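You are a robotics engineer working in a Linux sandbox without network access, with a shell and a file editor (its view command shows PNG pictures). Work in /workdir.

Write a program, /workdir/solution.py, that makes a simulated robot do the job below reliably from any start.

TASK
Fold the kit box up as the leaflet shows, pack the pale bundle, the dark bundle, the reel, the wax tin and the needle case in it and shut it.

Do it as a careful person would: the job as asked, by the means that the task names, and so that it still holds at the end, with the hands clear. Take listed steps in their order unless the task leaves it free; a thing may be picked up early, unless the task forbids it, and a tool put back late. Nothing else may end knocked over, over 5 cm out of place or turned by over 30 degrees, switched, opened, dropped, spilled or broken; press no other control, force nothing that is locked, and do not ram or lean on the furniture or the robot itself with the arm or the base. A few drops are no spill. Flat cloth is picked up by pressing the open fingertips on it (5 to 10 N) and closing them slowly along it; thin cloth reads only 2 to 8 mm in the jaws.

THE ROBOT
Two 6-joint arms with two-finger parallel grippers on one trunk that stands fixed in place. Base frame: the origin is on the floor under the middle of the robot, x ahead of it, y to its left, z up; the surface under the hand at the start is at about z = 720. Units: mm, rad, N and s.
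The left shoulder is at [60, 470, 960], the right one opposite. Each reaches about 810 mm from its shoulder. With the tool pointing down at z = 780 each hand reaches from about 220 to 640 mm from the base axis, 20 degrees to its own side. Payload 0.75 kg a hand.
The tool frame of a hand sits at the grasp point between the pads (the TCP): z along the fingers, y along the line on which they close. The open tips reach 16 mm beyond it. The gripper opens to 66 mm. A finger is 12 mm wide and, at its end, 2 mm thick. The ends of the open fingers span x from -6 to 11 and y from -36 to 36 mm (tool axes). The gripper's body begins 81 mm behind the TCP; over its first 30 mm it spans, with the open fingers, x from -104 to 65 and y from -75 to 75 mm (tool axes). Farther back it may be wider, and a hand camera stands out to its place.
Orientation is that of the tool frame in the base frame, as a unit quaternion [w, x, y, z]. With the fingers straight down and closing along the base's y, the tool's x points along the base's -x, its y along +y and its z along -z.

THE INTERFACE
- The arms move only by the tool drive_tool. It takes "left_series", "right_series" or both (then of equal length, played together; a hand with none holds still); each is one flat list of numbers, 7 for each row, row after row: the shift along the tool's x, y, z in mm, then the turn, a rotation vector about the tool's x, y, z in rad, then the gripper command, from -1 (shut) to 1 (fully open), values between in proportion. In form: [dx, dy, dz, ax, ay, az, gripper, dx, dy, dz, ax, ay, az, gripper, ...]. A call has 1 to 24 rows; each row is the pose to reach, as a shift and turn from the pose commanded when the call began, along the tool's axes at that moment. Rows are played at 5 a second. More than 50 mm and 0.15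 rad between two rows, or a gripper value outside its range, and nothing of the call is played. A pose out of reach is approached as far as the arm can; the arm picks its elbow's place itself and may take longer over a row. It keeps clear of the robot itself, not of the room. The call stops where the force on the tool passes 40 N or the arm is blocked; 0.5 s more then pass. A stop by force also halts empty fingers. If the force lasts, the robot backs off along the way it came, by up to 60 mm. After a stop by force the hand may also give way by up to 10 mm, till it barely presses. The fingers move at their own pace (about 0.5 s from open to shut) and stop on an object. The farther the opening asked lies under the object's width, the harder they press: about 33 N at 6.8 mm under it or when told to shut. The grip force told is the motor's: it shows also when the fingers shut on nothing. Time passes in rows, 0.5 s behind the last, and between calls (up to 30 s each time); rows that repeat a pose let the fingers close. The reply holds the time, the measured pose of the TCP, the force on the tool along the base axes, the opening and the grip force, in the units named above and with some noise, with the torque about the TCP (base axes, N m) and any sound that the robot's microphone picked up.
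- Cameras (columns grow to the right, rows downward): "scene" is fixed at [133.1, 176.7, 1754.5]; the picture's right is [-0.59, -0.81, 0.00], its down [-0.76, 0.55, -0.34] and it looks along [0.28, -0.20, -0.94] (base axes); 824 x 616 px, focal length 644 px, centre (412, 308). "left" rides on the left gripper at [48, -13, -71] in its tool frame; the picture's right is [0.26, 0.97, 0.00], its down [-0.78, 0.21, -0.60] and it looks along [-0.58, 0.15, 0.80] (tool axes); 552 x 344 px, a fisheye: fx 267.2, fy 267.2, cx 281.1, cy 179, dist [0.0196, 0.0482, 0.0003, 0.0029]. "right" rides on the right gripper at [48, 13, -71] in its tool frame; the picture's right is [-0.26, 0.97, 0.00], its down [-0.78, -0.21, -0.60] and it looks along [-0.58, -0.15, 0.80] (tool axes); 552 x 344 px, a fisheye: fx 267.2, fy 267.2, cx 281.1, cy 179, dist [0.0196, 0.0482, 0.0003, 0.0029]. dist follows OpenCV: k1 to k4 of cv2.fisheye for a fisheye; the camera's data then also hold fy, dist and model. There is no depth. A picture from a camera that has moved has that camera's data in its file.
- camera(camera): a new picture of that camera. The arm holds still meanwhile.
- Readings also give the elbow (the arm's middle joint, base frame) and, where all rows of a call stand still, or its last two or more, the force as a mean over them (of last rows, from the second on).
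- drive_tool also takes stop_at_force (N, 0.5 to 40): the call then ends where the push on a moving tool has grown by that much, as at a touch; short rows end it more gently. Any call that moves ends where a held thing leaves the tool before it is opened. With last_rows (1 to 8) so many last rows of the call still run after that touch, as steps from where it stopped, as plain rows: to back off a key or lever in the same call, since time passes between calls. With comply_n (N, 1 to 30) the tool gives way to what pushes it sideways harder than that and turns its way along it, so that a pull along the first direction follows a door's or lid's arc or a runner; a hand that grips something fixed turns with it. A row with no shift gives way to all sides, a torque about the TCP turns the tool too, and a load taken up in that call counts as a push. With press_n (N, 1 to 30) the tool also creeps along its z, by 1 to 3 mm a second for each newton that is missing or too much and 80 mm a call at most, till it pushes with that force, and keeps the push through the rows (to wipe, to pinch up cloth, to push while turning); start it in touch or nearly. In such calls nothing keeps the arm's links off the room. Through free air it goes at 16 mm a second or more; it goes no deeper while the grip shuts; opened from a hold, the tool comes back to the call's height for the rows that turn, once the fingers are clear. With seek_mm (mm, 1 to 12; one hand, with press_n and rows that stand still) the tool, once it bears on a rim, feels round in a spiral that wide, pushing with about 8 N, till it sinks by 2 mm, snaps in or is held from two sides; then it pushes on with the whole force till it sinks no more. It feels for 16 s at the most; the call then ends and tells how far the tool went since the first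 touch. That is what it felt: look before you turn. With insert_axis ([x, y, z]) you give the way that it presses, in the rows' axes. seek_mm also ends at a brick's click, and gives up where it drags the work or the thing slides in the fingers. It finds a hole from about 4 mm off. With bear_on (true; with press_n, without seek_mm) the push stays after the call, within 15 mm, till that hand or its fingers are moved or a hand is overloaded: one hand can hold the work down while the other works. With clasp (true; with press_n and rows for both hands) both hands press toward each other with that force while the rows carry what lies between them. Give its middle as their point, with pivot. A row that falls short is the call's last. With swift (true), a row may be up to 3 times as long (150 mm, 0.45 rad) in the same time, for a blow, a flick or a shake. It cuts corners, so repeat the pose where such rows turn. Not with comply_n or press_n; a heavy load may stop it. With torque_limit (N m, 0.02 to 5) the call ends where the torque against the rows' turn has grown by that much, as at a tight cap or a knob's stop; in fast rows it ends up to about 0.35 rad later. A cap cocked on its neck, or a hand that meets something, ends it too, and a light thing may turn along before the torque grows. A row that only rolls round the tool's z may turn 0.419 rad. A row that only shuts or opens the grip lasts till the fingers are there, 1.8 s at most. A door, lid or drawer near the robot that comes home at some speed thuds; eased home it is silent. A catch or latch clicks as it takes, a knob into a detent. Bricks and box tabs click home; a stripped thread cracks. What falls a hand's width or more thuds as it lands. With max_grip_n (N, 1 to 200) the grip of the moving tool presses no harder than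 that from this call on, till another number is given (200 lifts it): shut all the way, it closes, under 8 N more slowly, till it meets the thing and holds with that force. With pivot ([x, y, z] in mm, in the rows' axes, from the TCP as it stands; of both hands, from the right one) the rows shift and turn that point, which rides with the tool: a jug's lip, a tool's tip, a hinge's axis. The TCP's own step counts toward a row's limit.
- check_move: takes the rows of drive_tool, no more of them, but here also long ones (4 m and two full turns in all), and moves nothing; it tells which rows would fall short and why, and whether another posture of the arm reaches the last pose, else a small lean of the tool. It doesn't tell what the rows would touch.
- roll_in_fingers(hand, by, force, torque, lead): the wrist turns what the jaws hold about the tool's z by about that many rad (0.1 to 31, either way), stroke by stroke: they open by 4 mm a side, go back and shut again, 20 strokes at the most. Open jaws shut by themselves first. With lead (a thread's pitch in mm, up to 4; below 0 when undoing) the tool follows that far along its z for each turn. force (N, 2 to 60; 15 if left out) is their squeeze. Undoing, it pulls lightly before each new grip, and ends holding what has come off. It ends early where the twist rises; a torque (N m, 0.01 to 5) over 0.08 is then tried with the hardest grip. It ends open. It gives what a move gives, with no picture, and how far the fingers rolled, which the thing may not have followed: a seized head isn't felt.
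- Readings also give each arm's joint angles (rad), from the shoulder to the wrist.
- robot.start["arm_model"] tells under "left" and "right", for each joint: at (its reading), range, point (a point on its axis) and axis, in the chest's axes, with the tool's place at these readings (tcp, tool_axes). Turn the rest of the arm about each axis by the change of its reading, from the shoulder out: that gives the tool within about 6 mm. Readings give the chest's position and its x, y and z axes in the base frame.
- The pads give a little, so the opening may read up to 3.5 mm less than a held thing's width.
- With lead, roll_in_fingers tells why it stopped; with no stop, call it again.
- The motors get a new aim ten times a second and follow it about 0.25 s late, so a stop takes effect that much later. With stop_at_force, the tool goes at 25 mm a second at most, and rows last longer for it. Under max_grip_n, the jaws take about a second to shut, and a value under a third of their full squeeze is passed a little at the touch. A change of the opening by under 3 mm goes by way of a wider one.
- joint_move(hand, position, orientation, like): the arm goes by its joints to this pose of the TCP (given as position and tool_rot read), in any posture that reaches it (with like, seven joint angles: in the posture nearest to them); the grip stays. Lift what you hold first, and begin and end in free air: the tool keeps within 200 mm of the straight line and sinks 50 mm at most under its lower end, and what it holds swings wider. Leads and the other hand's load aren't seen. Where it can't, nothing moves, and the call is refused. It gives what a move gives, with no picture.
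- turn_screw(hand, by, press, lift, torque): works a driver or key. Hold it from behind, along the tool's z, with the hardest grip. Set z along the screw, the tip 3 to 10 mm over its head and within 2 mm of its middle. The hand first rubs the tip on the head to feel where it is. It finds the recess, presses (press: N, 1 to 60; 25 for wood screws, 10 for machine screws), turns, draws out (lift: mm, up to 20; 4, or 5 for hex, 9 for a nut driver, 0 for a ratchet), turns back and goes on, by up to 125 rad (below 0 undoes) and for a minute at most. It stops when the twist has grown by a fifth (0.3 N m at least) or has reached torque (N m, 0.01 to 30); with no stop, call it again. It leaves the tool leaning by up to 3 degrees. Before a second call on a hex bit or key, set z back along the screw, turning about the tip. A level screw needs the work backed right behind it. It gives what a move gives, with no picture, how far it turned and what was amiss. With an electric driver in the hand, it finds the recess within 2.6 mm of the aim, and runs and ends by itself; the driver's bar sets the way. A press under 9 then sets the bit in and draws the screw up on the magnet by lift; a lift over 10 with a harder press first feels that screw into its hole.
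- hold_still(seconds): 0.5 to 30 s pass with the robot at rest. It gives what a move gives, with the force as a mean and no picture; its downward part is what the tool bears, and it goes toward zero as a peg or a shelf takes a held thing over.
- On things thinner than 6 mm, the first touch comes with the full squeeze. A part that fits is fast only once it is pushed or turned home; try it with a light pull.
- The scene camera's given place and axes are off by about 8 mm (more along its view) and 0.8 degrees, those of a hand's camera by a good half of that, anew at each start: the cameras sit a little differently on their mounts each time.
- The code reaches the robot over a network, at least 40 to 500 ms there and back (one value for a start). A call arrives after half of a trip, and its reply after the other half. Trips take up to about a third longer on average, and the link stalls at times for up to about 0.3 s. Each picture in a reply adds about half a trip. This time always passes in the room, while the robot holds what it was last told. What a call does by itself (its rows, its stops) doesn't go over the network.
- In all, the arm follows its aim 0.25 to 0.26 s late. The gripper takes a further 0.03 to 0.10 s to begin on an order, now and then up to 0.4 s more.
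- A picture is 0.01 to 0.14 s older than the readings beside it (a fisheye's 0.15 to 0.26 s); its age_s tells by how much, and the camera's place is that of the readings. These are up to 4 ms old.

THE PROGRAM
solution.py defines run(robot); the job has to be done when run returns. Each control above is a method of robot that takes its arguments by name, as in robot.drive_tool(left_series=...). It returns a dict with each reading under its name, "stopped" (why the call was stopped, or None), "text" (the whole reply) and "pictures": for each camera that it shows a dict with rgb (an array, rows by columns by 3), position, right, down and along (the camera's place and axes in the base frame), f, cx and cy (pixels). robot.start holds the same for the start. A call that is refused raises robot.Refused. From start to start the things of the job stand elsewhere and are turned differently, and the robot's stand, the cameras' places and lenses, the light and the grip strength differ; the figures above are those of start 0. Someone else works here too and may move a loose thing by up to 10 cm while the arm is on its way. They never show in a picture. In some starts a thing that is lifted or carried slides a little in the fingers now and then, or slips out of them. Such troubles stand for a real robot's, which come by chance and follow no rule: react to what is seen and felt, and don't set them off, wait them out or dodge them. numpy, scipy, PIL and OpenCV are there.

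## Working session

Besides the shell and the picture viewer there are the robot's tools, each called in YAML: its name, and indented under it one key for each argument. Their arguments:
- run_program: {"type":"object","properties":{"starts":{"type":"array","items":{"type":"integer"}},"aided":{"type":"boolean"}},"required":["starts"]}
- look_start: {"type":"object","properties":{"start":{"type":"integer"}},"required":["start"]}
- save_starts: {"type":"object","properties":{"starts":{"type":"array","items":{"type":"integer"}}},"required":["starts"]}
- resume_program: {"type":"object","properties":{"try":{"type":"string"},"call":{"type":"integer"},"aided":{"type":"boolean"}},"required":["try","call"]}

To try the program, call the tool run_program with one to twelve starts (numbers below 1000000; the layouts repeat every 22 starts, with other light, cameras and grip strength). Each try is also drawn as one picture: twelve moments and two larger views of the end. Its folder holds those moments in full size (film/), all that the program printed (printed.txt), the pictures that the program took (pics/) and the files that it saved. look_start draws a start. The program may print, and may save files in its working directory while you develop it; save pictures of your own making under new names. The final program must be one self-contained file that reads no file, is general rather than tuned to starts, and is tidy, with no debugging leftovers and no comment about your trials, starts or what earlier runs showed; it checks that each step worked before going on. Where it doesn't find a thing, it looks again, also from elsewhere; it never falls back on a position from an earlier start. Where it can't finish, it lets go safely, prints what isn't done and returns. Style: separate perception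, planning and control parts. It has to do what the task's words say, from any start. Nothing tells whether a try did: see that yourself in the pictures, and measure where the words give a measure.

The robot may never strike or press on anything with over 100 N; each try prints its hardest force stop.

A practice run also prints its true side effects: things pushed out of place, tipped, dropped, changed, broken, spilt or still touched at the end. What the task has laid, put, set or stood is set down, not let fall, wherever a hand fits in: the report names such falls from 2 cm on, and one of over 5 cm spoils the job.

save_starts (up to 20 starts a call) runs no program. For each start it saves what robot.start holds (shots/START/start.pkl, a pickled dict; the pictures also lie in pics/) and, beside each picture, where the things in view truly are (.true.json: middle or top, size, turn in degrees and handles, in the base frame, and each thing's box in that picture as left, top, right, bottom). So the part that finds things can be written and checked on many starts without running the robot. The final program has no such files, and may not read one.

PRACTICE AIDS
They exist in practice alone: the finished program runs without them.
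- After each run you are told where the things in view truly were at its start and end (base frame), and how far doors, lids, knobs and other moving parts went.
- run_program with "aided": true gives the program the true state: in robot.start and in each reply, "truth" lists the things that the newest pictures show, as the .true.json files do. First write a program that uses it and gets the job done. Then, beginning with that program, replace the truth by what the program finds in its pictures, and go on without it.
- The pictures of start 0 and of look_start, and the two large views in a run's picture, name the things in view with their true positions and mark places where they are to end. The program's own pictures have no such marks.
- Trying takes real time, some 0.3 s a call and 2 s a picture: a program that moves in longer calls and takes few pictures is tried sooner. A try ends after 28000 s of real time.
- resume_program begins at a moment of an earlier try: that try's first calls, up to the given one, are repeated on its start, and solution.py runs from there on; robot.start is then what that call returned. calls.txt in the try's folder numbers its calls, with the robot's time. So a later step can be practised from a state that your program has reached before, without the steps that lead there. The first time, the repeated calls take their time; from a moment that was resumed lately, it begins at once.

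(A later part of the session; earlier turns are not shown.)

```bash
cd /workdir; cat src/60_plan.py src/65_strokes.py
```

```text
# ======================================================================================
# Planning: ways through the room
# ======================================================================================

NO_PUSH = np.zeros(3)
Step = namedtuple("Step", "tool push opening pace", defaults=(NO_PUSH, None, 25.0))


class Room:
    """What the arms have to keep clear of."""

    def __init__(self):
        self.box = None

    def clearance(self, balls):
        x, y, z, radius = balls.T
        stand = np.hypot(np.maximum(x - 175, 0), np.maximum(z - 840, 0))
        leaflet = (585 + 0.4 * (z - TABLE) - x) * 0.93
        gaps = [z - TABLE - 25, stand, leaflet]
        if self.box:
            gaps.append(self.box.distance(balls[:, :3]))
        return np.min(gaps, axis=0) - radius


def gap_between(balls, others):
    gaps = np.linalg.norm(balls[:, None, :3] - others[:, :3], axis=2) - others[:, 3]
    return gaps.min(1) - balls[:, 3]


def resting_posture(arm):
    return arm.joints_for(aim(-EZ, EY, vec(330, 380 * arm.side, 930)))


def plan_route(arm, start, end, opening, room, others, enough=22.0):
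    """Postures that lead from `start` to `end`, over and round what is in the way."""
    def clearance(postures):
        balls = np.concatenate([arm.body(q, opening) for q in postures])
        return min(room.clearance(balls).min(), gap_between(balls, others).min())

    def lifted(q, lift):
        return q - vec(0, lift, 0, 0, 0, 0)

    rest, lifts = resting_posture(arm), (0.1, 0.2, 0.35)
    routes = ([[end]] + [[lifted((start + end) / 2, lift), end] for lift in lifts]
              + [[lifted(start, lift), lifted(end, lift), end] for lift in lifts]
              + [[rest, end]] + [[lifted(start, lift), rest, lifted(end, lift), end] for lift in lifts])
    wanted, gaps = min(enough, clearance([start, end]) - 1), []
    for route in routes:
        gaps.append(clearance(np.concatenate([np.linspace(a, b, 2 + int(abs(a - b).max() / 0.12))
                                              for a, b in zip([start] + route, route)])))
        if gaps[-1] >= wanted:
            break
    return routes[int(np.argmax(gaps))]


def calibration_postures(arm, box, start, count=13):
    """Varied postures that show the flat card to a hand's camera, ordered into a short tour from `start`."""
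    random, card = np.random.default_rng(0), on_table(box.place)
    postures = []
    for _ in range(6000):
        tip = carry(card, random.uniform((-120, -190, 60), (120, 300, 170)))
        tilt = turn(EX, random.uniform(-40, 40)) @ turn(EY, random.uniform(-40, 40)) @ turn(EZ, random.uniform(-180, 180))
        tool = aim(-tilt[:, 2], tilt[:, 1], tip)
        eye, ray = carry(tool, arm.mount[:3, 3]), tool[:3, :3] @ vec(-0.35, 0, 0.93)
        spot = carry(inverse(card), eye + ray * (TABLE - eye[2]) / ray[2])
        body = carry(tool, vec(0, 0, -110))
        if (280 < tip[0] < 540 and 270 < body[0] < 500 and arm.side * body[1] > -150
                and ray[2] < -0.5 and abs(spot[0]) < 90 and -130 < spot[1] < 260):
            q = arm.joints_for(tool)
            if arm.margin(q) > 0.2 and abs(q[3]) < 1.5 and abs(q[5]) < 2.6:
                postures.append(q)
        if len(postures) == 12 * count:
            break
    postures = np.array(postures)
    scaled = postures / postures.std(0)
    chosen = [int(np.argmin(abs(postures - start).sum(1)))]
    while len(chosen) < count:
        chosen.append(int(np.linalg.norm(scaled[:, None] - scaled[chosen], axis=2).min(1).argmax()))
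    tour = [chosen.pop(0)]
    while chosen:
        tour.append(chosen.pop(int(abs(postures[chosen] - postures[tour[-1]]).max(1).argmin())))
    return postures[tour]
# ======================================================================================
# Planning: the hands' poses and strokes on the card
# ======================================================================================

TIP_HALF, PAD_SLOPE = 4.75, 5.0
FINGER_BALLS = 36
Style = namedtuple("Style", "lean flip")
STYLES = [Style(lean, flip) for lean in range(-40, 41, 5) for flip in SIGNS]


def finger_pose(style, direction, closing, point, offset=0.0):
    """Tool pose with the fingers along `direction`, but leaning about `closing` and turned round as the style says.

    The fingertips' foremost corners lie on a line through `point`, which is `offset` from their middle along `closing`.
    """
    fingers = turn(closing, style.lean) @ direction
    corner = TIP_HALF * np.sign(style.lean) * np.cross(fingers, closing)
    return aim(fingers, style.flip * closing, point - offset * closing - corner)


def stroke_body(arm, steps):
    return np.concatenate([arm.body(arm.joints_for(step.tool), step.opening or 0.0) for step in steps])


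def comfort(arm, steps, room, others=None):
    """How well a stroke suits an arm: about the least room (mm) that its joints and its body have left."""
    steps = [steps[0]._replace(tool=raised(steps[0].tool, 60))] + steps[:-1:1 + len(steps) // 4] + steps[-1:]
    postures = np.array([arm.joints_for(step.tool) for step in steps])
    joints = 150 * min(arm.margin(q) for q in postures) - 100 * (abs(np.diff(postures, axis=0)).max() > 2)
    if joints < -20:
        return joints - 100
    bodies = np.array([arm.body(q, step.opening or 0.0) for q, step in zip(postures, steps)])
    rooms = [joints, room.clearance(bodies[:, FINGER_BALLS:].reshape(-1, 4)).min() + 10]
    if others is not None:
        rooms.append(gap_between(bodies.reshape(-1, 4), others).min())
    return -10 * np.log(np.exp(-np.array(rooms + [60]) / 10).sum()) - abs(postures[:, 5]).max()


def easiest(arm, room, plan, styles=STYLES, others=None):
    """The style in which the stroke `plan(style)` suits the arm best."""
    return max(styles, key=lambda style: comfort(arm, plan(style), room, others))


def pressing_pose(arm, room, point, others=None):
    """Pose in which the shut fingers stand on a point, clear of the other hand's stroke."""
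    def plan(style):
        heading, lean, twist = style
        axes = turn(EZ, heading) @ turn(EY, -lean) @ turn(EZ, twist)
        tool = aim(-axes[:, 2], axes[:, 1], point)
        return [Step(raised(tool, TIP_HALF * abs(tool[2, 0]) + 2 * abs(tool[2, 1])))]

    ahead = np.degrees(np.arctan2(*(point - arm.shoulder)[1::-1]))
    styles = itertools.product(ahead + arm.side * vec(-45, -20, 0, 25), (10, 22, 34, 44), range(-135, 136, 45))
    return plan(easiest(arm, room, plan, list(styles), others))[0].tool


FORK_TILT, PRELOAD, LIFT = 6.0, 11.0, 42.0


def fork_step(style, crease, point, push=NO_PUSH, opening=OPEN, pace=7):
    """The open hand, tilted outward a little, with the tip of its outer pad on `point`."""
    tool = finger_pose(style, -crease.ray(90 - FORK_TILT), crease.ray(-FORK_TILT), point, opening / 2)
    return Step(tool, push, opening, pace)


def hook_step(style, crease, edge, gap, height, push=NO_PUSH):
    """The outer pad stands `gap` outside a panel's edge, its tip `height` over the table."""
    return fork_step(style, crease, vec(*edge[:2], TABLE + height) + gap * crease.out, push, pace=4)


def lift_steps(style, crease, preload):
    """The outer pad carries a panel's edge up by friction."""
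    return [fork_step(style, crease, crease.at(angle, crease.reach) - THICK / 2 * crease.ray(angle + 90),
                      crease.moment(angle) / crease.reach * crease.ray(angle + 90)
                      - preload * (1 - angle / 100) * crease.ray(angle)) for angle in np.linspace(0, LIFT, 5)[1:]]


def sweep_step(style, crease, angle):
    """The outer pad holds the panel at this angle: first by its edge, later by its face."""
    overlap = crease.reach * np.interp(angle, (20, 70, 120, 150), (0.22, 0.29, 0.29, 0.25))
    pad, face = 90 - FORK_TILT - PAD_SLOPE, crease.ray(angle + 90)
    point = crease.at(angle, crease.reach) - overlap * crease.ray(max(angle, pad)) - THICK / 2 * face
    point[2] = max(point[2], TABLE + 2)
    lever = crease.reach - (overlap if angle > pad else 0)
    push = crease.moment(angle) / lever * face - np.interp(angle, (40, 80), (4, 2)) * crease.ray(angle)
    return fork_step(style, crease, point, push, np.interp(angle, (45, 115), (OPEN, 26)))


def ear_steps(style, box, name, overfold):
    """The inner finger takes an ear round its crease; then the jaws squeeze it against the side wall."""
    crease, radius = Crease(box, name), 40.0
    inward, side = unit(crease.up * (1, 1, 0)), Crease(box, PANELS[name].parent)
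    hinge = crease.origin + side.ray(side.rest) * 2

    def step(along, inside, push=NO_PUSH, opening=None):
        opening = np.clip(inside + 24, 8, OPEN) if opening is None else opening
        point = hinge + along * crease.out + inside * inward
        return Step(finger_pose(style, -EZ, inward, point, opening / 2), push, opening, 8)

    def round_to(angle, force):
        way = cosd(angle) * inward - sind(angle) * crease.out
        return step(radius * cosd(angle), radius * sind(angle), force * way)

    first = crease.rest - 38
    circle = [round_to(angle, crease.moment(angle + 15) / radius) for angle in np.linspace(first, 135, 9)]
    gap = 45 * np.tan(np.radians(180 - overfold)) + 1.5
    squeeze = [step(-radius, gap + 8, opening=gap + 16), step(-radius, gap, opening=gap), step(-radius, gap, opening=gap)]
    return circle, squeeze, [round_to(angle, 0) for angle in (135, 110, 85, 60)]


def inner_wall_point(box, folds, radius):
    """A point on the inner wall's outer face, `radius` from its crease, when front, ridge and inner wall have these folds."""
    frame = box.folded(dict(zip(("front", "ridge", "inner"), folds))).frames()["inner"]
    return carry(frame, vec(0, -LID_Y - RIDGE - radius, 0))


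def raise_front_steps(style, box):
    """The outer pad carries the inner wall's edge up till the front wall stands."""
    crease, inward = Crease(box, "front"), box.way(0, 1)
    table = (((10, 5, 4), 49, 4, 1.5), ((22, 9, 8), 48, 4, 1.5), ((40, 15, 13), 44, 4, 1), ((58, 22, 19), 38, 4, 0),
             ((75, 29, 26), 35, 4, -1), ((88, 38, 35), 34, 4, -4))
    return [fork_step(style, crease, inner_wall_point(box, folds, radius), push * inward + lift * EZ,
                      OPEN if folds[0] < 50 else 30, 12) for folds, radius, push, lift in table]


def roll_over_steps(style, box):
    """The inner finger takes the inner wall over the ears; the outer one comes down behind the front wall."""
    inward, front = box.way(0, 1), box.point(0, -WALL_Y - THICK / 2)

    def step(point, behind, push, sink):
        opening = np.clip((point - front) @ inward + behind, 8, OPEN)
        return Step(finger_pose(style, -EZ, inward, point, opening / 2), push * inward - sink * EZ, opening, 7)

    now = [box.folds[name] for name in ("front", "ridge", "inner")]
    start = inner_wall_point(box, now, 28)
    start -= inward * (18 + max(0, (start - inner_wall_point(box, now, INNER)) @ inward))
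    table = (((62, 24, 21), 24, 2, 0), ((78, 31, 28), 24, 4, 1), ((89, 40, 37), 24, 4, 5), ((90, 52, 50), 24, 2, 8),
             ((90, 63, 61), 22, 0, 9), ((90, 72, 70), 10, 3, 9), ((90, 80, 80), 2, 6, 7))
    over = [step(start, 24, 0, 0)] + [step(inner_wall_point(box, folds, 29), *row) for folds, *row in table]
    return over, step(inner_wall_point(box, (90, 90, 90), 33), 0, 7, 4)
```

```bash
cd /workdir; cat src/70_control.py src/80_fold.py; cat dev/x.py
```

```text
# ======================================================================================
# Control: driving the arms
# ======================================================================================

Aim = namedtuple("Aim", "joints opening push")


class Drive:
    """One arm's commands. Its joints sag and stick, so each command leads the angles that are wanted."""

    SAG = np.radians(vec(0, 0.142, 0.12, 0, 0, 0))
    FRICTION = np.radians(vec(0.1, 0.3, 0.48, 0.2, 0.25, 0.22))
    LOAD_FRICTION = np.radians(vec(0, 0.075, 0, 0, 0, 0))
    STIFFNESS = vec(60, 300, 300, 40, 50, 30)

    def __init__(self, arm, joints):
        self.arm = arm
        self.aim = Aim(joints, OPEN, NO_PUSH)
        self.command, self.known = None, False
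        self.sense = np.zeros(6)
        self.trim = np.zeros((2, 6))

    def advance(self, goal):
        """The believed tool pose to command so that the arm comes to the next aim."""
        self.sense = np.clip(self.sense + (goal.joints - self.aim.joints) / np.radians(0.03), -1, 1)
        self.aim = goal
        frames = self.arm.links(goal.joints)
        weight = self.arm.weight(frames)
        lead = (0.85 * self.sense * (self.FRICTION + self.LOAD_FRICTION * abs(weight)) - self.SAG * weight
                + (self.trim[1] * (1 + self.sense) + self.trim[0] * (1 - self.sense)) / 2
                + self.arm.torques(frames, carry(frames[-1], TIP), goal.push) / self.STIFFNESS)
        return self.arm.links(goal.joints + lead)[-1]

    def lose_track(self, joints, tool):
        """After a stop the command lies about where the tool is."""
        self.aim, self.command, self.known = Aim(joints, self.aim.opening, NO_PUSH), tool, False

    def learn(self, joints, gain):
        """Take up what a free move fell short by."""
        short = self.aim.joints - joints
        self.trim = np.clip(self.trim + gain * short * np.array([self.sense < -0.9, self.sense > 0.9]), -0.012, 0.012)


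class Rig:
    """Both arms, moved in the room's true coordinates."""

    def __init__(self, robot):
        self.robot, self.reply, self.room = robot, robot.start, Room()
        self.arms = {hand: Arm(hand, robot.start) for hand in HANDS}
        self.drives = {hand: Drive(arm, arm.solve(reported_pose(self.reply, hand))) for hand, arm in self.arms.items()}

    def joints(self, hand):
        return self.arms[hand].solve(reported_pose(self.reply, hand), self.drives[hand].aim.joints)

    def tool(self, hand):
        """Where the tool is."""
        return self.arms[hand].true_tool(self.joints(hand))

    def goal(self, hand):
        """Where the tool was last sent."""
        return self.arms[hand].true_tool(self.drives[hand].aim.joints)

    def lag(self, hand):
        return carry(self.tool(hand), TIP) - carry(self.goal(hand), TIP)

    def width(self, hand):
        return self.reply[hand + "_grip_width"]

    def anchor(self, hand):
        """Make the commanded pose known: rows are relative to it, and a stop changes it."""
        drive = self.drives[hand]
        command = drive.advance(drive.aim._replace(joints=self.joints(hand), push=NO_PUSH))
        x, y, z, w = Rotation.from_matrix(command[:3, :3]).as_quat().tolist()
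        self.reply = self.robot.joint_move(hand=hand, position=command[:3, 3].tolist(), orientation=[w, x, y, z],
                                           like=list(self.reply[hand + "_joint angles"]))
        drive.command, drive.known = command, True

    def play(self, aims, **options):
        """Play each hand's aims, five a second; tells whether all were played."""
        rows = self._commands(aims)
        for first in range(0, len(rows), 24):
            series = {hand + "_series": [] for hand in aims}
            for hand in aims:
                drive, origin = self.drives[hand], inverse(self.drives[hand].command)
                for drive.command, opening in (row[hand] for row in rows[first:first + 24]):
                    step, grip = origin @ drive.command, np.clip(2 * opening / OPEN - 1, -1, 1)
                    series[hand + "_series"] += np.r_[step[:3, 3], rotation_vector(step[:3, :3]), grip].tolist()
            self.reply = self.robot.drive_tool(**series, **options)
            if self.reply["stopped"] or "short by" in self.reply["text"]:
                for hand in aims:
                    self.drives[hand].lose_track(self.joints(hand), reported_pose(self.reply, hand))
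                return False
        return True

    def _commands(self, aims):
        """Each row's commanded pose and opening for each hand; rows that would step too far are split."""
        last, rows = {hand: self.drives[hand].command for hand in aims}, []
        for k in range(max(len(series) for series in aims.values())):
            goals = {hand: series[min(k, len(series) - 1)] for hand, series in aims.items()}
            steps = {hand: inverse(last[hand]) @ self.drives[hand].advance(goal) for hand, goal in goals.items()}
            parts = 1 + int(max(max(np.linalg.norm(step[:3, 3]) / 47, np.linalg.norm(rotation_vector(step[:3, :3])) / 0.14)
                                for step in steps.values()))
            rows += [{hand: (last[hand] @ part_of(steps[hand], (part + 1) / parts), goals[hand].opening) for hand in aims}
                     for part in range(parts)]
            last = {hand: rows[-1][hand][0] for hand in aims}
        return rows

    def line(self, hand, *steps):
        """Aims along straight lines through the steps."""
        arm, aims = self.arms[hand], [self.drives[hand].aim]
        for step in steps:
            last = aims[-1]
            previous = arm.true_tool(last.joints)
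            start, shift = carry(previous, TIP), carry(step.tool, TIP) - carry(previous, TIP)
            rotation = rotation_vector(previous[:3, :3].T @ step.tool[:3, :3])
            opening = last.opening if step.opening is None else step.opening
            count = 1 + int(max(np.linalg.norm(shift) / step.pace, np.linalg.norm(rotation) / min(0.11, step.pace / 60),
                                np.linalg.norm(step.push - last.push) / 9))
            for share in np.arange(1, count + 1) / count:
                axes = previous[:3, :3] @ spin(rotation * share)
                aims.append(Aim(arm.joints_for(pose(axes, start + shift * share - axes @ TIP), aims[-1].joints),
                                last.opening + (opening - last.opening) * share,
                                last.push + (step.push - last.push) * share))
        return aims[1:]

    def swing(self, hand, postures, opening):
        """Aims along straight lines in joint space."""
        arm, joints = self.arms[hand], [self.drives[hand].aim.joints]
        for posture in postures:
            tools = [arm.links(q)[-1] for q in np.linspace(joints[-1], posture, 13)]
            steps = [inverse(a) @ b for a, b in zip(tools, tools[1:])]
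            rows = max(max(np.linalg.norm(step[:3, 3]) / 32, np.linalg.norm(rotation_vector(step[:3, :3])) / 0.1)
                       for step in steps)
            joints += list(np.linspace(joints[-1], posture, int(12 * rows) + 2)[1:])
        return [Aim(q, opening, NO_PUSH) for q in joints[1:]]

    def move(self, hand, *steps, **options):
        return self.play({hand: self.line(hand, *steps)}, **options)

    def body(self, hand):
        last = self.drives[hand].aim
        return self.arms[hand].body(last.joints, last.opening)

    def travel(self, hand, posture, opening=None):
        """Go through free air to a posture."""
        if not self.drives[hand].known:
            self.anchor(hand)
        last = self.drives[hand].aim
        opening = last.opening if opening is None else opening
        route = plan_route(self.arms[hand], last.joints, posture, opening, self.room, self.body(other(hand)))
        return self.play({hand: self.swing(hand, route, opening)})

    def approach(self, hand, tool, opening, height=70.0, gap=8.0):
        """Come from above to hover `gap` mm over a pose."""
        self.travel(hand, self.arms[hand].joints_for(raised(tool, height)), opening)
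        self.move(hand, Step(raised(tool, gap), pace=16))
        self.settle(hand)

    def rise(self, hand, height=70.0):
        self.move(hand, Step(raised(self.tool(hand), 6), pace=6), Step(raised(self.tool(hand), height)))

    def retire(self, hand):
        self.travel(hand, resting_posture(self.arms[hand]))

    def settle(self, hand, within=0.7):
        """Bring a free hand to where it was sent."""
        drive = self.drives[hand]
        for _ in range(4):
            if np.linalg.norm(self.lag(hand)) < within:
                break
            goal, joints = drive.aim, self.joints(hand)
            drive.learn(joints, 0.6)
            drive.aim = goal._replace(joints=joints)
            self.play({hand: [goal, goal]})

    def look(self, camera):
        if camera in HANDS:
            self.play({camera: [self.drives[camera].aim] * 2})
        return View(camera, self.robot.camera(camera=camera)["pictures"][camera])
# ======================================================================================
# Control: folding
# ======================================================================================

class Folder:
    """Works the card with both hands."""

    HOLD, DRAG = 20.0, 12.0

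    def __init__(self, rig):
        self.rig = rig

    @property
    def box(self):
        return self.rig.room.box

    @property
    def front_hand(self):
        return "right" if abs(wrap(self.box.place[2])) < 90 else "left"

    @property
    def lid_hand(self):
        return other(self.front_hand)

    def press(self, hand, point, force, others=None):
        """Stand the shut fingers on the card."""
        tool = pressing_pose(self.rig.arms[hand], self.rig.room, point, others)
        self.rig.approach(hand, tool, 0.0)
        self.rig.move(hand, Step(tool, -2 * EZ, pace=4), Step(tool, -force * EZ))

    def drag(self, place, spots=(-40, 200)):
        """Slide the card over the table under a finger of each hand."""
        rig, hands = self.rig, (self.front_hand, self.lid_hand)
        for hand, y in zip(hands, spots):
            self.press(hand, self.box.point(0, y, THICK), self.DRAG, rig.body(other(hand)))
        start = self.box.place.copy()
        change = np.r_[place[:2] - start[:2], wrap(place[2] - start[2])]
        count = 2 + int((np.linalg.norm(change[:2]) + 3.5 * abs(change[2])) / 10)
        aims = {}
        for hand in hands:
            held = inverse(on_table(start)) @ rig.goal(hand)
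            tools = [on_table(start + change * share) @ held for share in np.linspace(0, 1, count)]
            aims[hand] = [Aim(rig.arms[hand].joints_for(b), 0.0, 4 * unit(carry(b, TIP) - carry(a, TIP)) - self.DRAG * EZ)
                          for a, b in zip(tools, tools[1:])]
        rig.play(aims)
        for _ in range(4):
            lags = {hand: rig.lag(hand) * (1, 1, 0) for hand in hands}
            if max(np.linalg.norm(lag) for lag in lags.values()) < 5:
                break
            rig.play({hand: [rig.drives[hand].aim._replace(push=rig.drives[hand].aim.push - 0.3 * lag)] * 2
                      for hand, lag in lags.items()})
        rig.play({hand: rig.line(hand, Step(raised(rig.tool(hand), 6), pace=6), Step(raised(rig.tool(hand), 70)))
                  for hand in hands})
        self.box.place[:] = place

    def stroke(self, hand, *steps, **options):
        """Move one hand while the other, which holds the card down, leans against its push."""
        aims, held = self.rig.line(hand, *steps), self.rig.drives[other(hand)].aim
        counter = [held._replace(push=-0.5 * goal.push * (1, 1, 0) - self.HOLD * EZ) for goal in aims]
        return self.rig.play({hand: aims, other(hand): counter}, **options)

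    def follow(self, hand, steps, stages, tag=''):
        """Play a stroke in stages, pushing harder or less hard by how far the hand trails or leads."""
        correction = np.zeros(3)
        for stage in np.array_split(np.arange(len(steps)), stages):
            self.stroke(hand, *[steps[k]._replace(push=steps[k].push + correction) for k in stage])
            self.note(f'{tag} {stage[-1]}', hand)
            correction = np.clip(correction - 0.3 * self.rig.lag(hand), -4, 4)

    def team_up(self, hand, plan, spot):
        """Bring one hand over the start of its stroke and stand the other on the spot; gives the stroke's style."""
        rig, holder = self.rig, other(hand)
        guess = pressing_pose(rig.arms[holder], rig.room, spot)
        style = easiest(rig.arms[hand], rig.room, plan, STYLES, stroke_body(rig.arms[holder], [Step(guess)]))
        self.tell(style)
        steps = plan(style)
        rig.approach(hand, steps[0].tool, steps[0].opening)
        lifted = [step._replace(tool=raised(step.tool, 60)) for step in steps[-1:]]
        self.press(holder, spot, self.HOLD, stroke_body(rig.arms[hand], steps + lifted))
        return style

    def let_go(self, hand):
        self.rig.rise(hand, 60)
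        self.rig.rise(other(hand), 60)
        self.rig.retire(other(hand))

    def catch_edge(self, hand, style, crease, edge, preload, steps):
        """Press the outer pad against an edge that lies flat and carry it along the steps; tells whether it came."""
        for attempt in range(3):
            inward = -(preload + attempt) * crease.out
            self.rig.move(hand, hook_step(style, crease, edge, 6, 0, -5 * EZ), max_grip_n=200)
            self.stroke(hand, hook_step(style, crease, edge, -1, 0, inward - 6 * EZ),
                        hook_step(style, crease, edge, -1, 0, inward - 10 * EZ))
            self.note('hooked', hand)
            self.stroke(hand, *steps)
            self.note('lifted', hand)
            held = self.rig.lag(hand) @ crease.out > -20
            over = hook_step(style, crease, edge, 8, 8)
            self.stroke(hand, Step(raised(self.rig.goal(hand), 0 if held else 15), pace=12),
                        Step(raised(over.tool, 25), pace=12), over._replace(pace=12))
            if held:
                return True
        return False

    def sweep(self, hand, crease, angle, spot):
        """Lift a panel by its edge and carry it over to this angle, the other hand holding its neighbour down."""
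        edge = crease.at(crease.rest, crease.reach)
        height = max(2, edge[2] - TABLE - 14)
        style = self.team_up(hand, lambda style: [hook_step(style, crease, edge, 6, height)] + [
            sweep_step(style, crease, value) for value in (70, 110, angle)], spot)
        if crease.rest < 12:
            if not self.catch_edge(hand, style, crease, edge, PRELOAD, lift_steps(style, crease, PRELOAD)):
                return self.let_go(hand)
            crease.rest = crease.rest_after(LIFT)
        self.rig.move(hand, hook_step(style, crease, edge, 6, height))
        self.follow(hand, [sweep_step(style, crease, value) for value in np.linspace(crease.rest, angle, 12)], 4)
        crease.rest = crease.rest_after(angle)
        back = [sweep_step(style, crease, value) for value in np.linspace(angle, crease.rest - 10, 5)[1:]]
        self.stroke(hand, *[step._replace(pace=10) for step in back[:-1]], back[-1]._replace(push=NO_PUSH))
        self.let_go(hand)

    def fold_ear(self, hand, name, overfold, spot):
        style = self.team_up(hand, lambda style: sum(ear_steps(style, self.box, name, overfold)[:2], []), spot)
        circle, squeeze, back = ear_steps(style, self.box, name, overfold)
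        self.follow(hand, circle, 3)
        self.stroke(hand, *squeeze, squeeze[-1], max_grip_n=200)
        self.note('squeezed', hand)
        self.stroke(hand, *back)
        self.let_go(hand)

    def raise_front(self, hand, spot):
        crease = Crease(self.box, "front")
        edge = inner_wall_point(self.box, [self.box.folds[name] for name in ("front", "ridge", "inner")], INNER)
        style = self.team_up(hand, lambda style: [hook_step(style, crease, edge, 6, 2)]
                             + raise_front_steps(style, self.box), spot)
        steps = raise_front_steps(style, self.box)
        if self.catch_edge(hand, style, crease, edge, 6, steps[:3]):
            self.rig.move(hand, hook_step(style, crease, edge, 6, 14))
            self.follow(hand, [step._replace(tool=raised(step.tool, -10 * (k < 3))) for k, step in enumerate(steps)][1:], 3)
            self.stroke(hand, *[step._replace(push=NO_PUSH) for step in steps[-2:1:-1]])
        self.let_go(hand)

    def roll_over(self, hand, spot):
        style = self.team_up(hand, lambda style: roll_over_steps(style, self.box)[0], spot)
        over, home = roll_over_steps(style, self.box)
        self.follow(hand, over, 7)
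        self.stroke(hand, home, *[home._replace(opening=0.0)] * 5, max_grip_n=200)
        self.note('squeezed', hand)
        self.stroke(hand, *[home._replace(opening=30.0, push=NO_PUSH)] * 3)
        self.note('opened', hand)
        self.let_go(hand)
# ---- experiment helpers ----
import pickle, time, os, glob
np.set_printoptions(precision=1,suppress=True,linewidth=200)
LOG=open('log.txt','w')
def log(*a):
    print(*a,file=LOG);LOG.flush()
FLAT={'left back ear':(-107.1,111.8),'back wall':(0,112.2),'left side':(-107.2,0),'front wall':(0,-112.2),'wall top':(0,-141.2),'inner wall':(0,-169.6),'right front ear':(107.1,-112.3),'left lid wing':(-96.9,222.7),'lid':(0,219.3),'left front ear':(-107.1,-112.3),'right back ear':(107.1,111.8),'right lid wing':(96.9,222.7),'lid flap':(0,321.6),'right side':(107.2,0),'':(0,0)}
NAMES={'left side':('side',-1),'right side':('side',1),'front wall':'front','wall top':'ridge','inner wall':'inner','back wall':'back','lid':'lid','lid flap':'flap','left front ear':('front ear',-1),'right front ear':('front ear',1),'left back ear':('back ear',-1),'right back ear':('back ear',1),'left lid wing':('wing',-1),'right lid wing':('wing',1),'':'floor'}
def truthbox(T,old=None):
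    "Box from a truth dict (true frame); folds not listed are kept from old"
    folds=dict(old.folds) if old else {}
    folds.update({NAMES[n[8:]]:t['now'] for n,t in T.items() if n.startswith('kit box') and 'now' in t})
    F=Box((0,0,0),folds).frames();a=[];b=[]
    for n,t in T.items():
        if n.startswith('kit box') and n[8:] in FLAT:
            k=NAMES[n[8:]];seen={NAMES[m[8:]] for m in T if m.startswith('kit box') and m[8:] in NAMES}|{'floor'};p=k;ok=True
            while p: ok&=p in seen or abs(folds.get(p,0))<1;p=PANELS[p].parent
            if ok: a.append(carry(F[k],vec(*FLAT[n[8:]],1.25))[:2]);b.append(t['centre'][:2])
    if len(a)<4: return Box(vec(*T['kit box']['centre'][:2],T['kit box']['yaw']),folds)
    a=np.array(a);b=np.array(b);a0=a-a.mean(0);b0=b-b.mean(0)
    y=np.degrees(np.arctan2((a0[:,0]*b0[:,1]-a0[:,1]*b0[:,0]).sum(),(a0*b0).sum()))
    return Box(np.r_[b.mean(0)-turn(EZ,y)[:2,:2]@a.mean(0),y],folds)
def truthplace(T): return truthbox(T).place
def short(k): return k if isinstance(k,str) else ''.join(w[0] for w in k[0].split())+'LR'[k[1]>0]
def folds(b,only=None): return ' '.join(f'{short(k)}={v:.0f}' for k,v in b.folds.items() if abs(v)>1.5 and (only is None or abs(v-only.folds[k])>1))
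def truth(rig,cams=('scene',),wait=True):
    T={}
    for c in cams:
        rig.view=rig.look(c) if wait else View(c,rig.robot.camera(camera=c)['pictures'][c]);T.update({t['name']:t for t in rig.robot.last.get('truth',[])})
    return T
def see(rig,tag='',cams=('scene','left','right')):
    "truth into the calibrated frame"
    T=truth(rig,cams);b=truthbox(T,rig.room.box);tp=b.place.copy()
    b.place=np.r_[carry(rig.offset,vec(*tp[:2],0))[:2],tp[2]+np.degrees(rotation_vector(rig.offset[:3,:3])[2])];rig.room.box=b
    log('##',tag,'t=%d'%rig.reply['time'],'call',rig.robot.count,b.place,folds(b));return T
def show(rig,h,tag=''):
    F=on_table(rig.room.box.place);p=carry(inverse(F),carry(rig.tool(h),TIP));o=other(h)
    log(f'  {tag:8s}',h[0],p,'lag',rig.lag(h)@F[:3,:3],'F',(np.array(rig.reply[h+'_ft_force'])@F[:3,:3]).round().astype(int),'w',rig.width(h),*(['| holder',rig.lag(o)@F[:3,:3]] if rig.drives[o].aim.push[2]<-1 else []),end if (end:=peek(rig,h)) else '')
PEEK=True
def peek(rig,h):
    if not PEEK: return
    T=truth(rig,(h,),False);b=rig.room.box
    s=' '.join(f"{short(NAMES[n[8:]])}={t['now']:.0f}" for n,t in T.items() if n.startswith('kit box') and 'now' in t and abs(t['now']-b.folds[NAMES[n[8:]]])>2)
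    k=T.get('kit box');return f"#{rig.robot.count} {s}"+(f" tilt {k['tilt']}" if k and k['tilt'] else '')
Folder.tell=lambda self,*a:log('  ',*a)
Folder.note=lambda self,tag,h:show(self.rig,h,tag)
def save(name,rig,**more):
    st=dict(errors={h:a.errors for h,a in rig.arms.items()},mount={h:a.mount for h,a in rig.arms.items()},drives={h:{**d.__dict__,'arm':None,'aim':tuple(d.aim)} for h,d in rig.drives.items()},
        reply={k:v for k,v in rig.reply.items() if k not in('pictures','truth')},start={k:v for k,v in rig.first.items() if k!='truth'},calls=rig.robot.count,offset=rig.offset,box=rig.room.box.__dict__,scene=rig.scene.errors,**more)
    st['start']['pictures']={c:{**p,'rgb':None} for c,p in st['start']['pictures'].items()}
    pickle.dump(st,open(name+'.pkl','wb'));log('saved',name,'after call',rig.robot.count)
class Spy:
    def __init__(s,r): s.r=r;s.count=0;s.start=r.start;s.Refused=r.Refused
    def __getattr__(s,n):
        f=getattr(s.r,n)
        def g(**k):
            s.count+=1;s.last=r=f(**k)
            odd=[l for l in r['text'].split('\n') if l and not l.startswith(('stops so far','time','left_','right_','chest','left joints','right joints'))]
            if odd and n!='camera': log('   !!',s.count,n,str(odd)[:170])
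            return r
        return g
def load(path,robot):
    st=pickle.load(open(glob.glob('/workdir/runs/'+path+'.pkl')[0],'rb'));robot=Spy(robot);robot.start=st['start'];rig=Rig(robot);rig.first=st['start']
    rig.reply=st['reply'];robot.count=st['calls'];rig.offset=st['offset'];rig.room.box=Box(**st['box']);rig.scene=SceneCamera();rig.scene.errors=st['scene']
    for h in HANDS:
        rig.arms[h].errors=st['errors'][h];d=rig.drives[h];d.__dict__.update(st['drives'][h]);d.arm=rig.arms[h];d.aim=Aim(*d.aim)
    return rig,st
def begin(robot):
    "anchor, retire, and calibrate or load the stored calibration"
    robot=Spy(robot);rig=Rig(robot);rig.first=robot.start;rig.scene=SceneCamera()
    rig.key=key='%d_%d'%tuple(np.round(robot.start['pictures']['scene']['position'][:2]))
    for h in HANDS: rig.anchor(h)
    rig.play({h:rig.swing(h,[resting_posture(rig.arms[h])],OPEN) for h in HANDS})
    if os.path.exists(f'/workdir/cal/{key}.pkl'):
        st=pickle.load(open(f'/workdir/cal/{key}.pkl','rb'));rig.offset=st['offset'];rig.scene.errors=st['scene']
        for h in HANDS: rig.arms[h].errors=st['errors'][h];rig.drives[h].trim=st['drives'][h]['trim']
        see(rig,'start',('scene',));return rig
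    box=rig.room.box=truthbox(truth(rig));t0=box.place.copy()
    cal=Calibration({**rig.arms,'scene':rig.scene},box);cal.add(rig.view)
    for h in HANDS:
        for q in calibration_postures(rig.arms[h],box,rig.joints(h)):
            rig.travel(h,q);rig.drives[h].learn(rig.joints(h),.3);cal.add(rig.look(h))
        rig.retire(h)
    log('cal',[int(v) for v in cal.finish().values()],box.place,t0);rig.offset=on_table(box.place)@inverse(on_table(t0))
    save('cal_'+key,rig);return rig
```

resume_program:
  try: "020_start13"
  call: 212
  aided: true

```text
start 13: the program ran to its end; ended at 620 s after 195 calls; force stops 1, the hardest at 40 N; side effects: none; picture: runs/021_start13/film.png
truly, at the start (base frame, mm): kit box middle [479.0, -29.0, 721.0], turned 11.0 degrees; pale bundle middle [573.0, 300.0, 732.0], turned -73.0 degrees; kit box inside top [479.0, -27.0, 723.0], turned 11.0 degrees; dark bundle middle [463.0, 393.0, 732.0], turned -102.0 degrees; reel middle [625.0, -388.0, 732.0], turned 42.0 degrees; wax tin middle [649.0, -262.0, 730.0], turned -130.0 degrees; needle case middle [340.0, -301.0, 729.0], turned -179.0 degrees; kit box inner wall middle [512.0, -195.0, 721.0], turned to -0.0 degrees (shut 90.0, open 0.0); kit box wall top middle [506.0, -168.0, 721.0], turned to -0.0 degrees (shut 90.0, open 0.0); kit box left front ear middle [396.0, -160.0, 721.0], turned to -0.0 degrees (shut 90.0, open 0.0); kit box front wall middle [501.0, -139.0, 721.0], turned to -0.0 degrees (shut 90.0, open 0.0); kit box left back ear middle [353.0, 60.0, 721.0], turned to 0.0 degrees (shut 90.0, open 0.0); kit box left lid wing middle [342.0, 171.0, 721.0], turned to 0.0 degrees (shut 90.0, open 0.0); kit box right front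 ear middle [606.0, -119.0, 721.0], turned to -0.0 degrees (shut 90.0, open 0.0); kit box back wall middle [458.0, 81.0, 721.0], turned to -0.0 degrees (shut 90.0, open 0.0); kit box lid middle [437.0, 186.0, 721.0], turned to 0.0 degrees (shut 90.0, open 0.0)
truly, at the end (base frame, mm): kit box middle [445.0, -11.0, 721.0], turned 0.0 degrees; pale bundle middle [573.0, 300.0, 732.0], turned -73.0 degrees; kit box inside top [445.0, -9.0, 723.0], turned 0.0 degrees; dark bundle middle [463.0, 393.0, 732.0], turned -102.0 degrees; reel middle [625.0, -388.0, 732.0], turned 42.0 degrees; wax tin middle [649.0, -262.0, 730.0], turned -130.0 degrees; needle case middle [340.0, -301.0, 729.0], turned -179.0 degrees; kit box lid flap middle [443.0, 311.0, 722.0], turned to 0.0 degrees (shut 90.0, open 0.0); kit box left lid wing middle [347.0, 211.0, 722.0], turned to 0.4 degrees (shut 90.0, open 0.0); kit box lid middle [444.0, 208.0, 721.0], turned to -0.0 degrees (shut 90.0, open 0.0); gift tray middle [450.0, 585.0, 734.0], turned -90.0 degrees; pale slat middle [463.0, -606.0, 748.0], turned -90.0 degrees; kit box inner wall middle [446.0, -180.0, 722.0], turned to 1.3 degrees (shut 90.0, open 0.0); kit box left front ear middle [362.0, -124.0, 747.0], turned to 9.2 degrees (shut 90.0, open 0.0); kit box left back ear middle [357.0, 100.0, 746.0], turned to 1.3 degrees (shut 90.0, open 0.0); kit box right lid wing middle [540.0, 213.0, 722.0], turned to 0.2 degrees (shut 90.0, open 0.0)
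truly, parts that move: kit box inner wall turns from 90 (shut) to 0 (open) degrees: -0 at the start, -0 to 1.4 on the way, 1.3 at the end; kit box wall top turns from 90 (shut) to 0 (open) degrees: -0 at the start, -0.1 to 6.7 on the way, -0.1 at the end; kit box left front ear turns from 90 (shut) to 0 (open) degrees: -0 at the start, -9.4 to 26.5 on the way, 9.2 at the end; kit box front wall turns from 90 (shut) to 0 (open) degrees: -0 at the start, -8.7 to 1.1 on the way, 0 at the end; kit box left back ear turns from 90 (shut) to 0 (open) degrees: 0 at the start, -9.3 to 13.3 on the way, 1.3 at the end; kit box left lid wing turns from 90 (shut) to 0 (open) degrees: 0 at the start, 0 to 0.4 on the way, 0.4 at the end; kit box right front ear turns from 90 (shut) to 0 (open) degrees: -0 at the start, -9.1 to 16.5 on the way, 1.7 at the end; kit box back wall turns from 90 (shut) to 0 (open) degrees: -0 at the start, -5.1 to 2 on the way, -0 at the end
```

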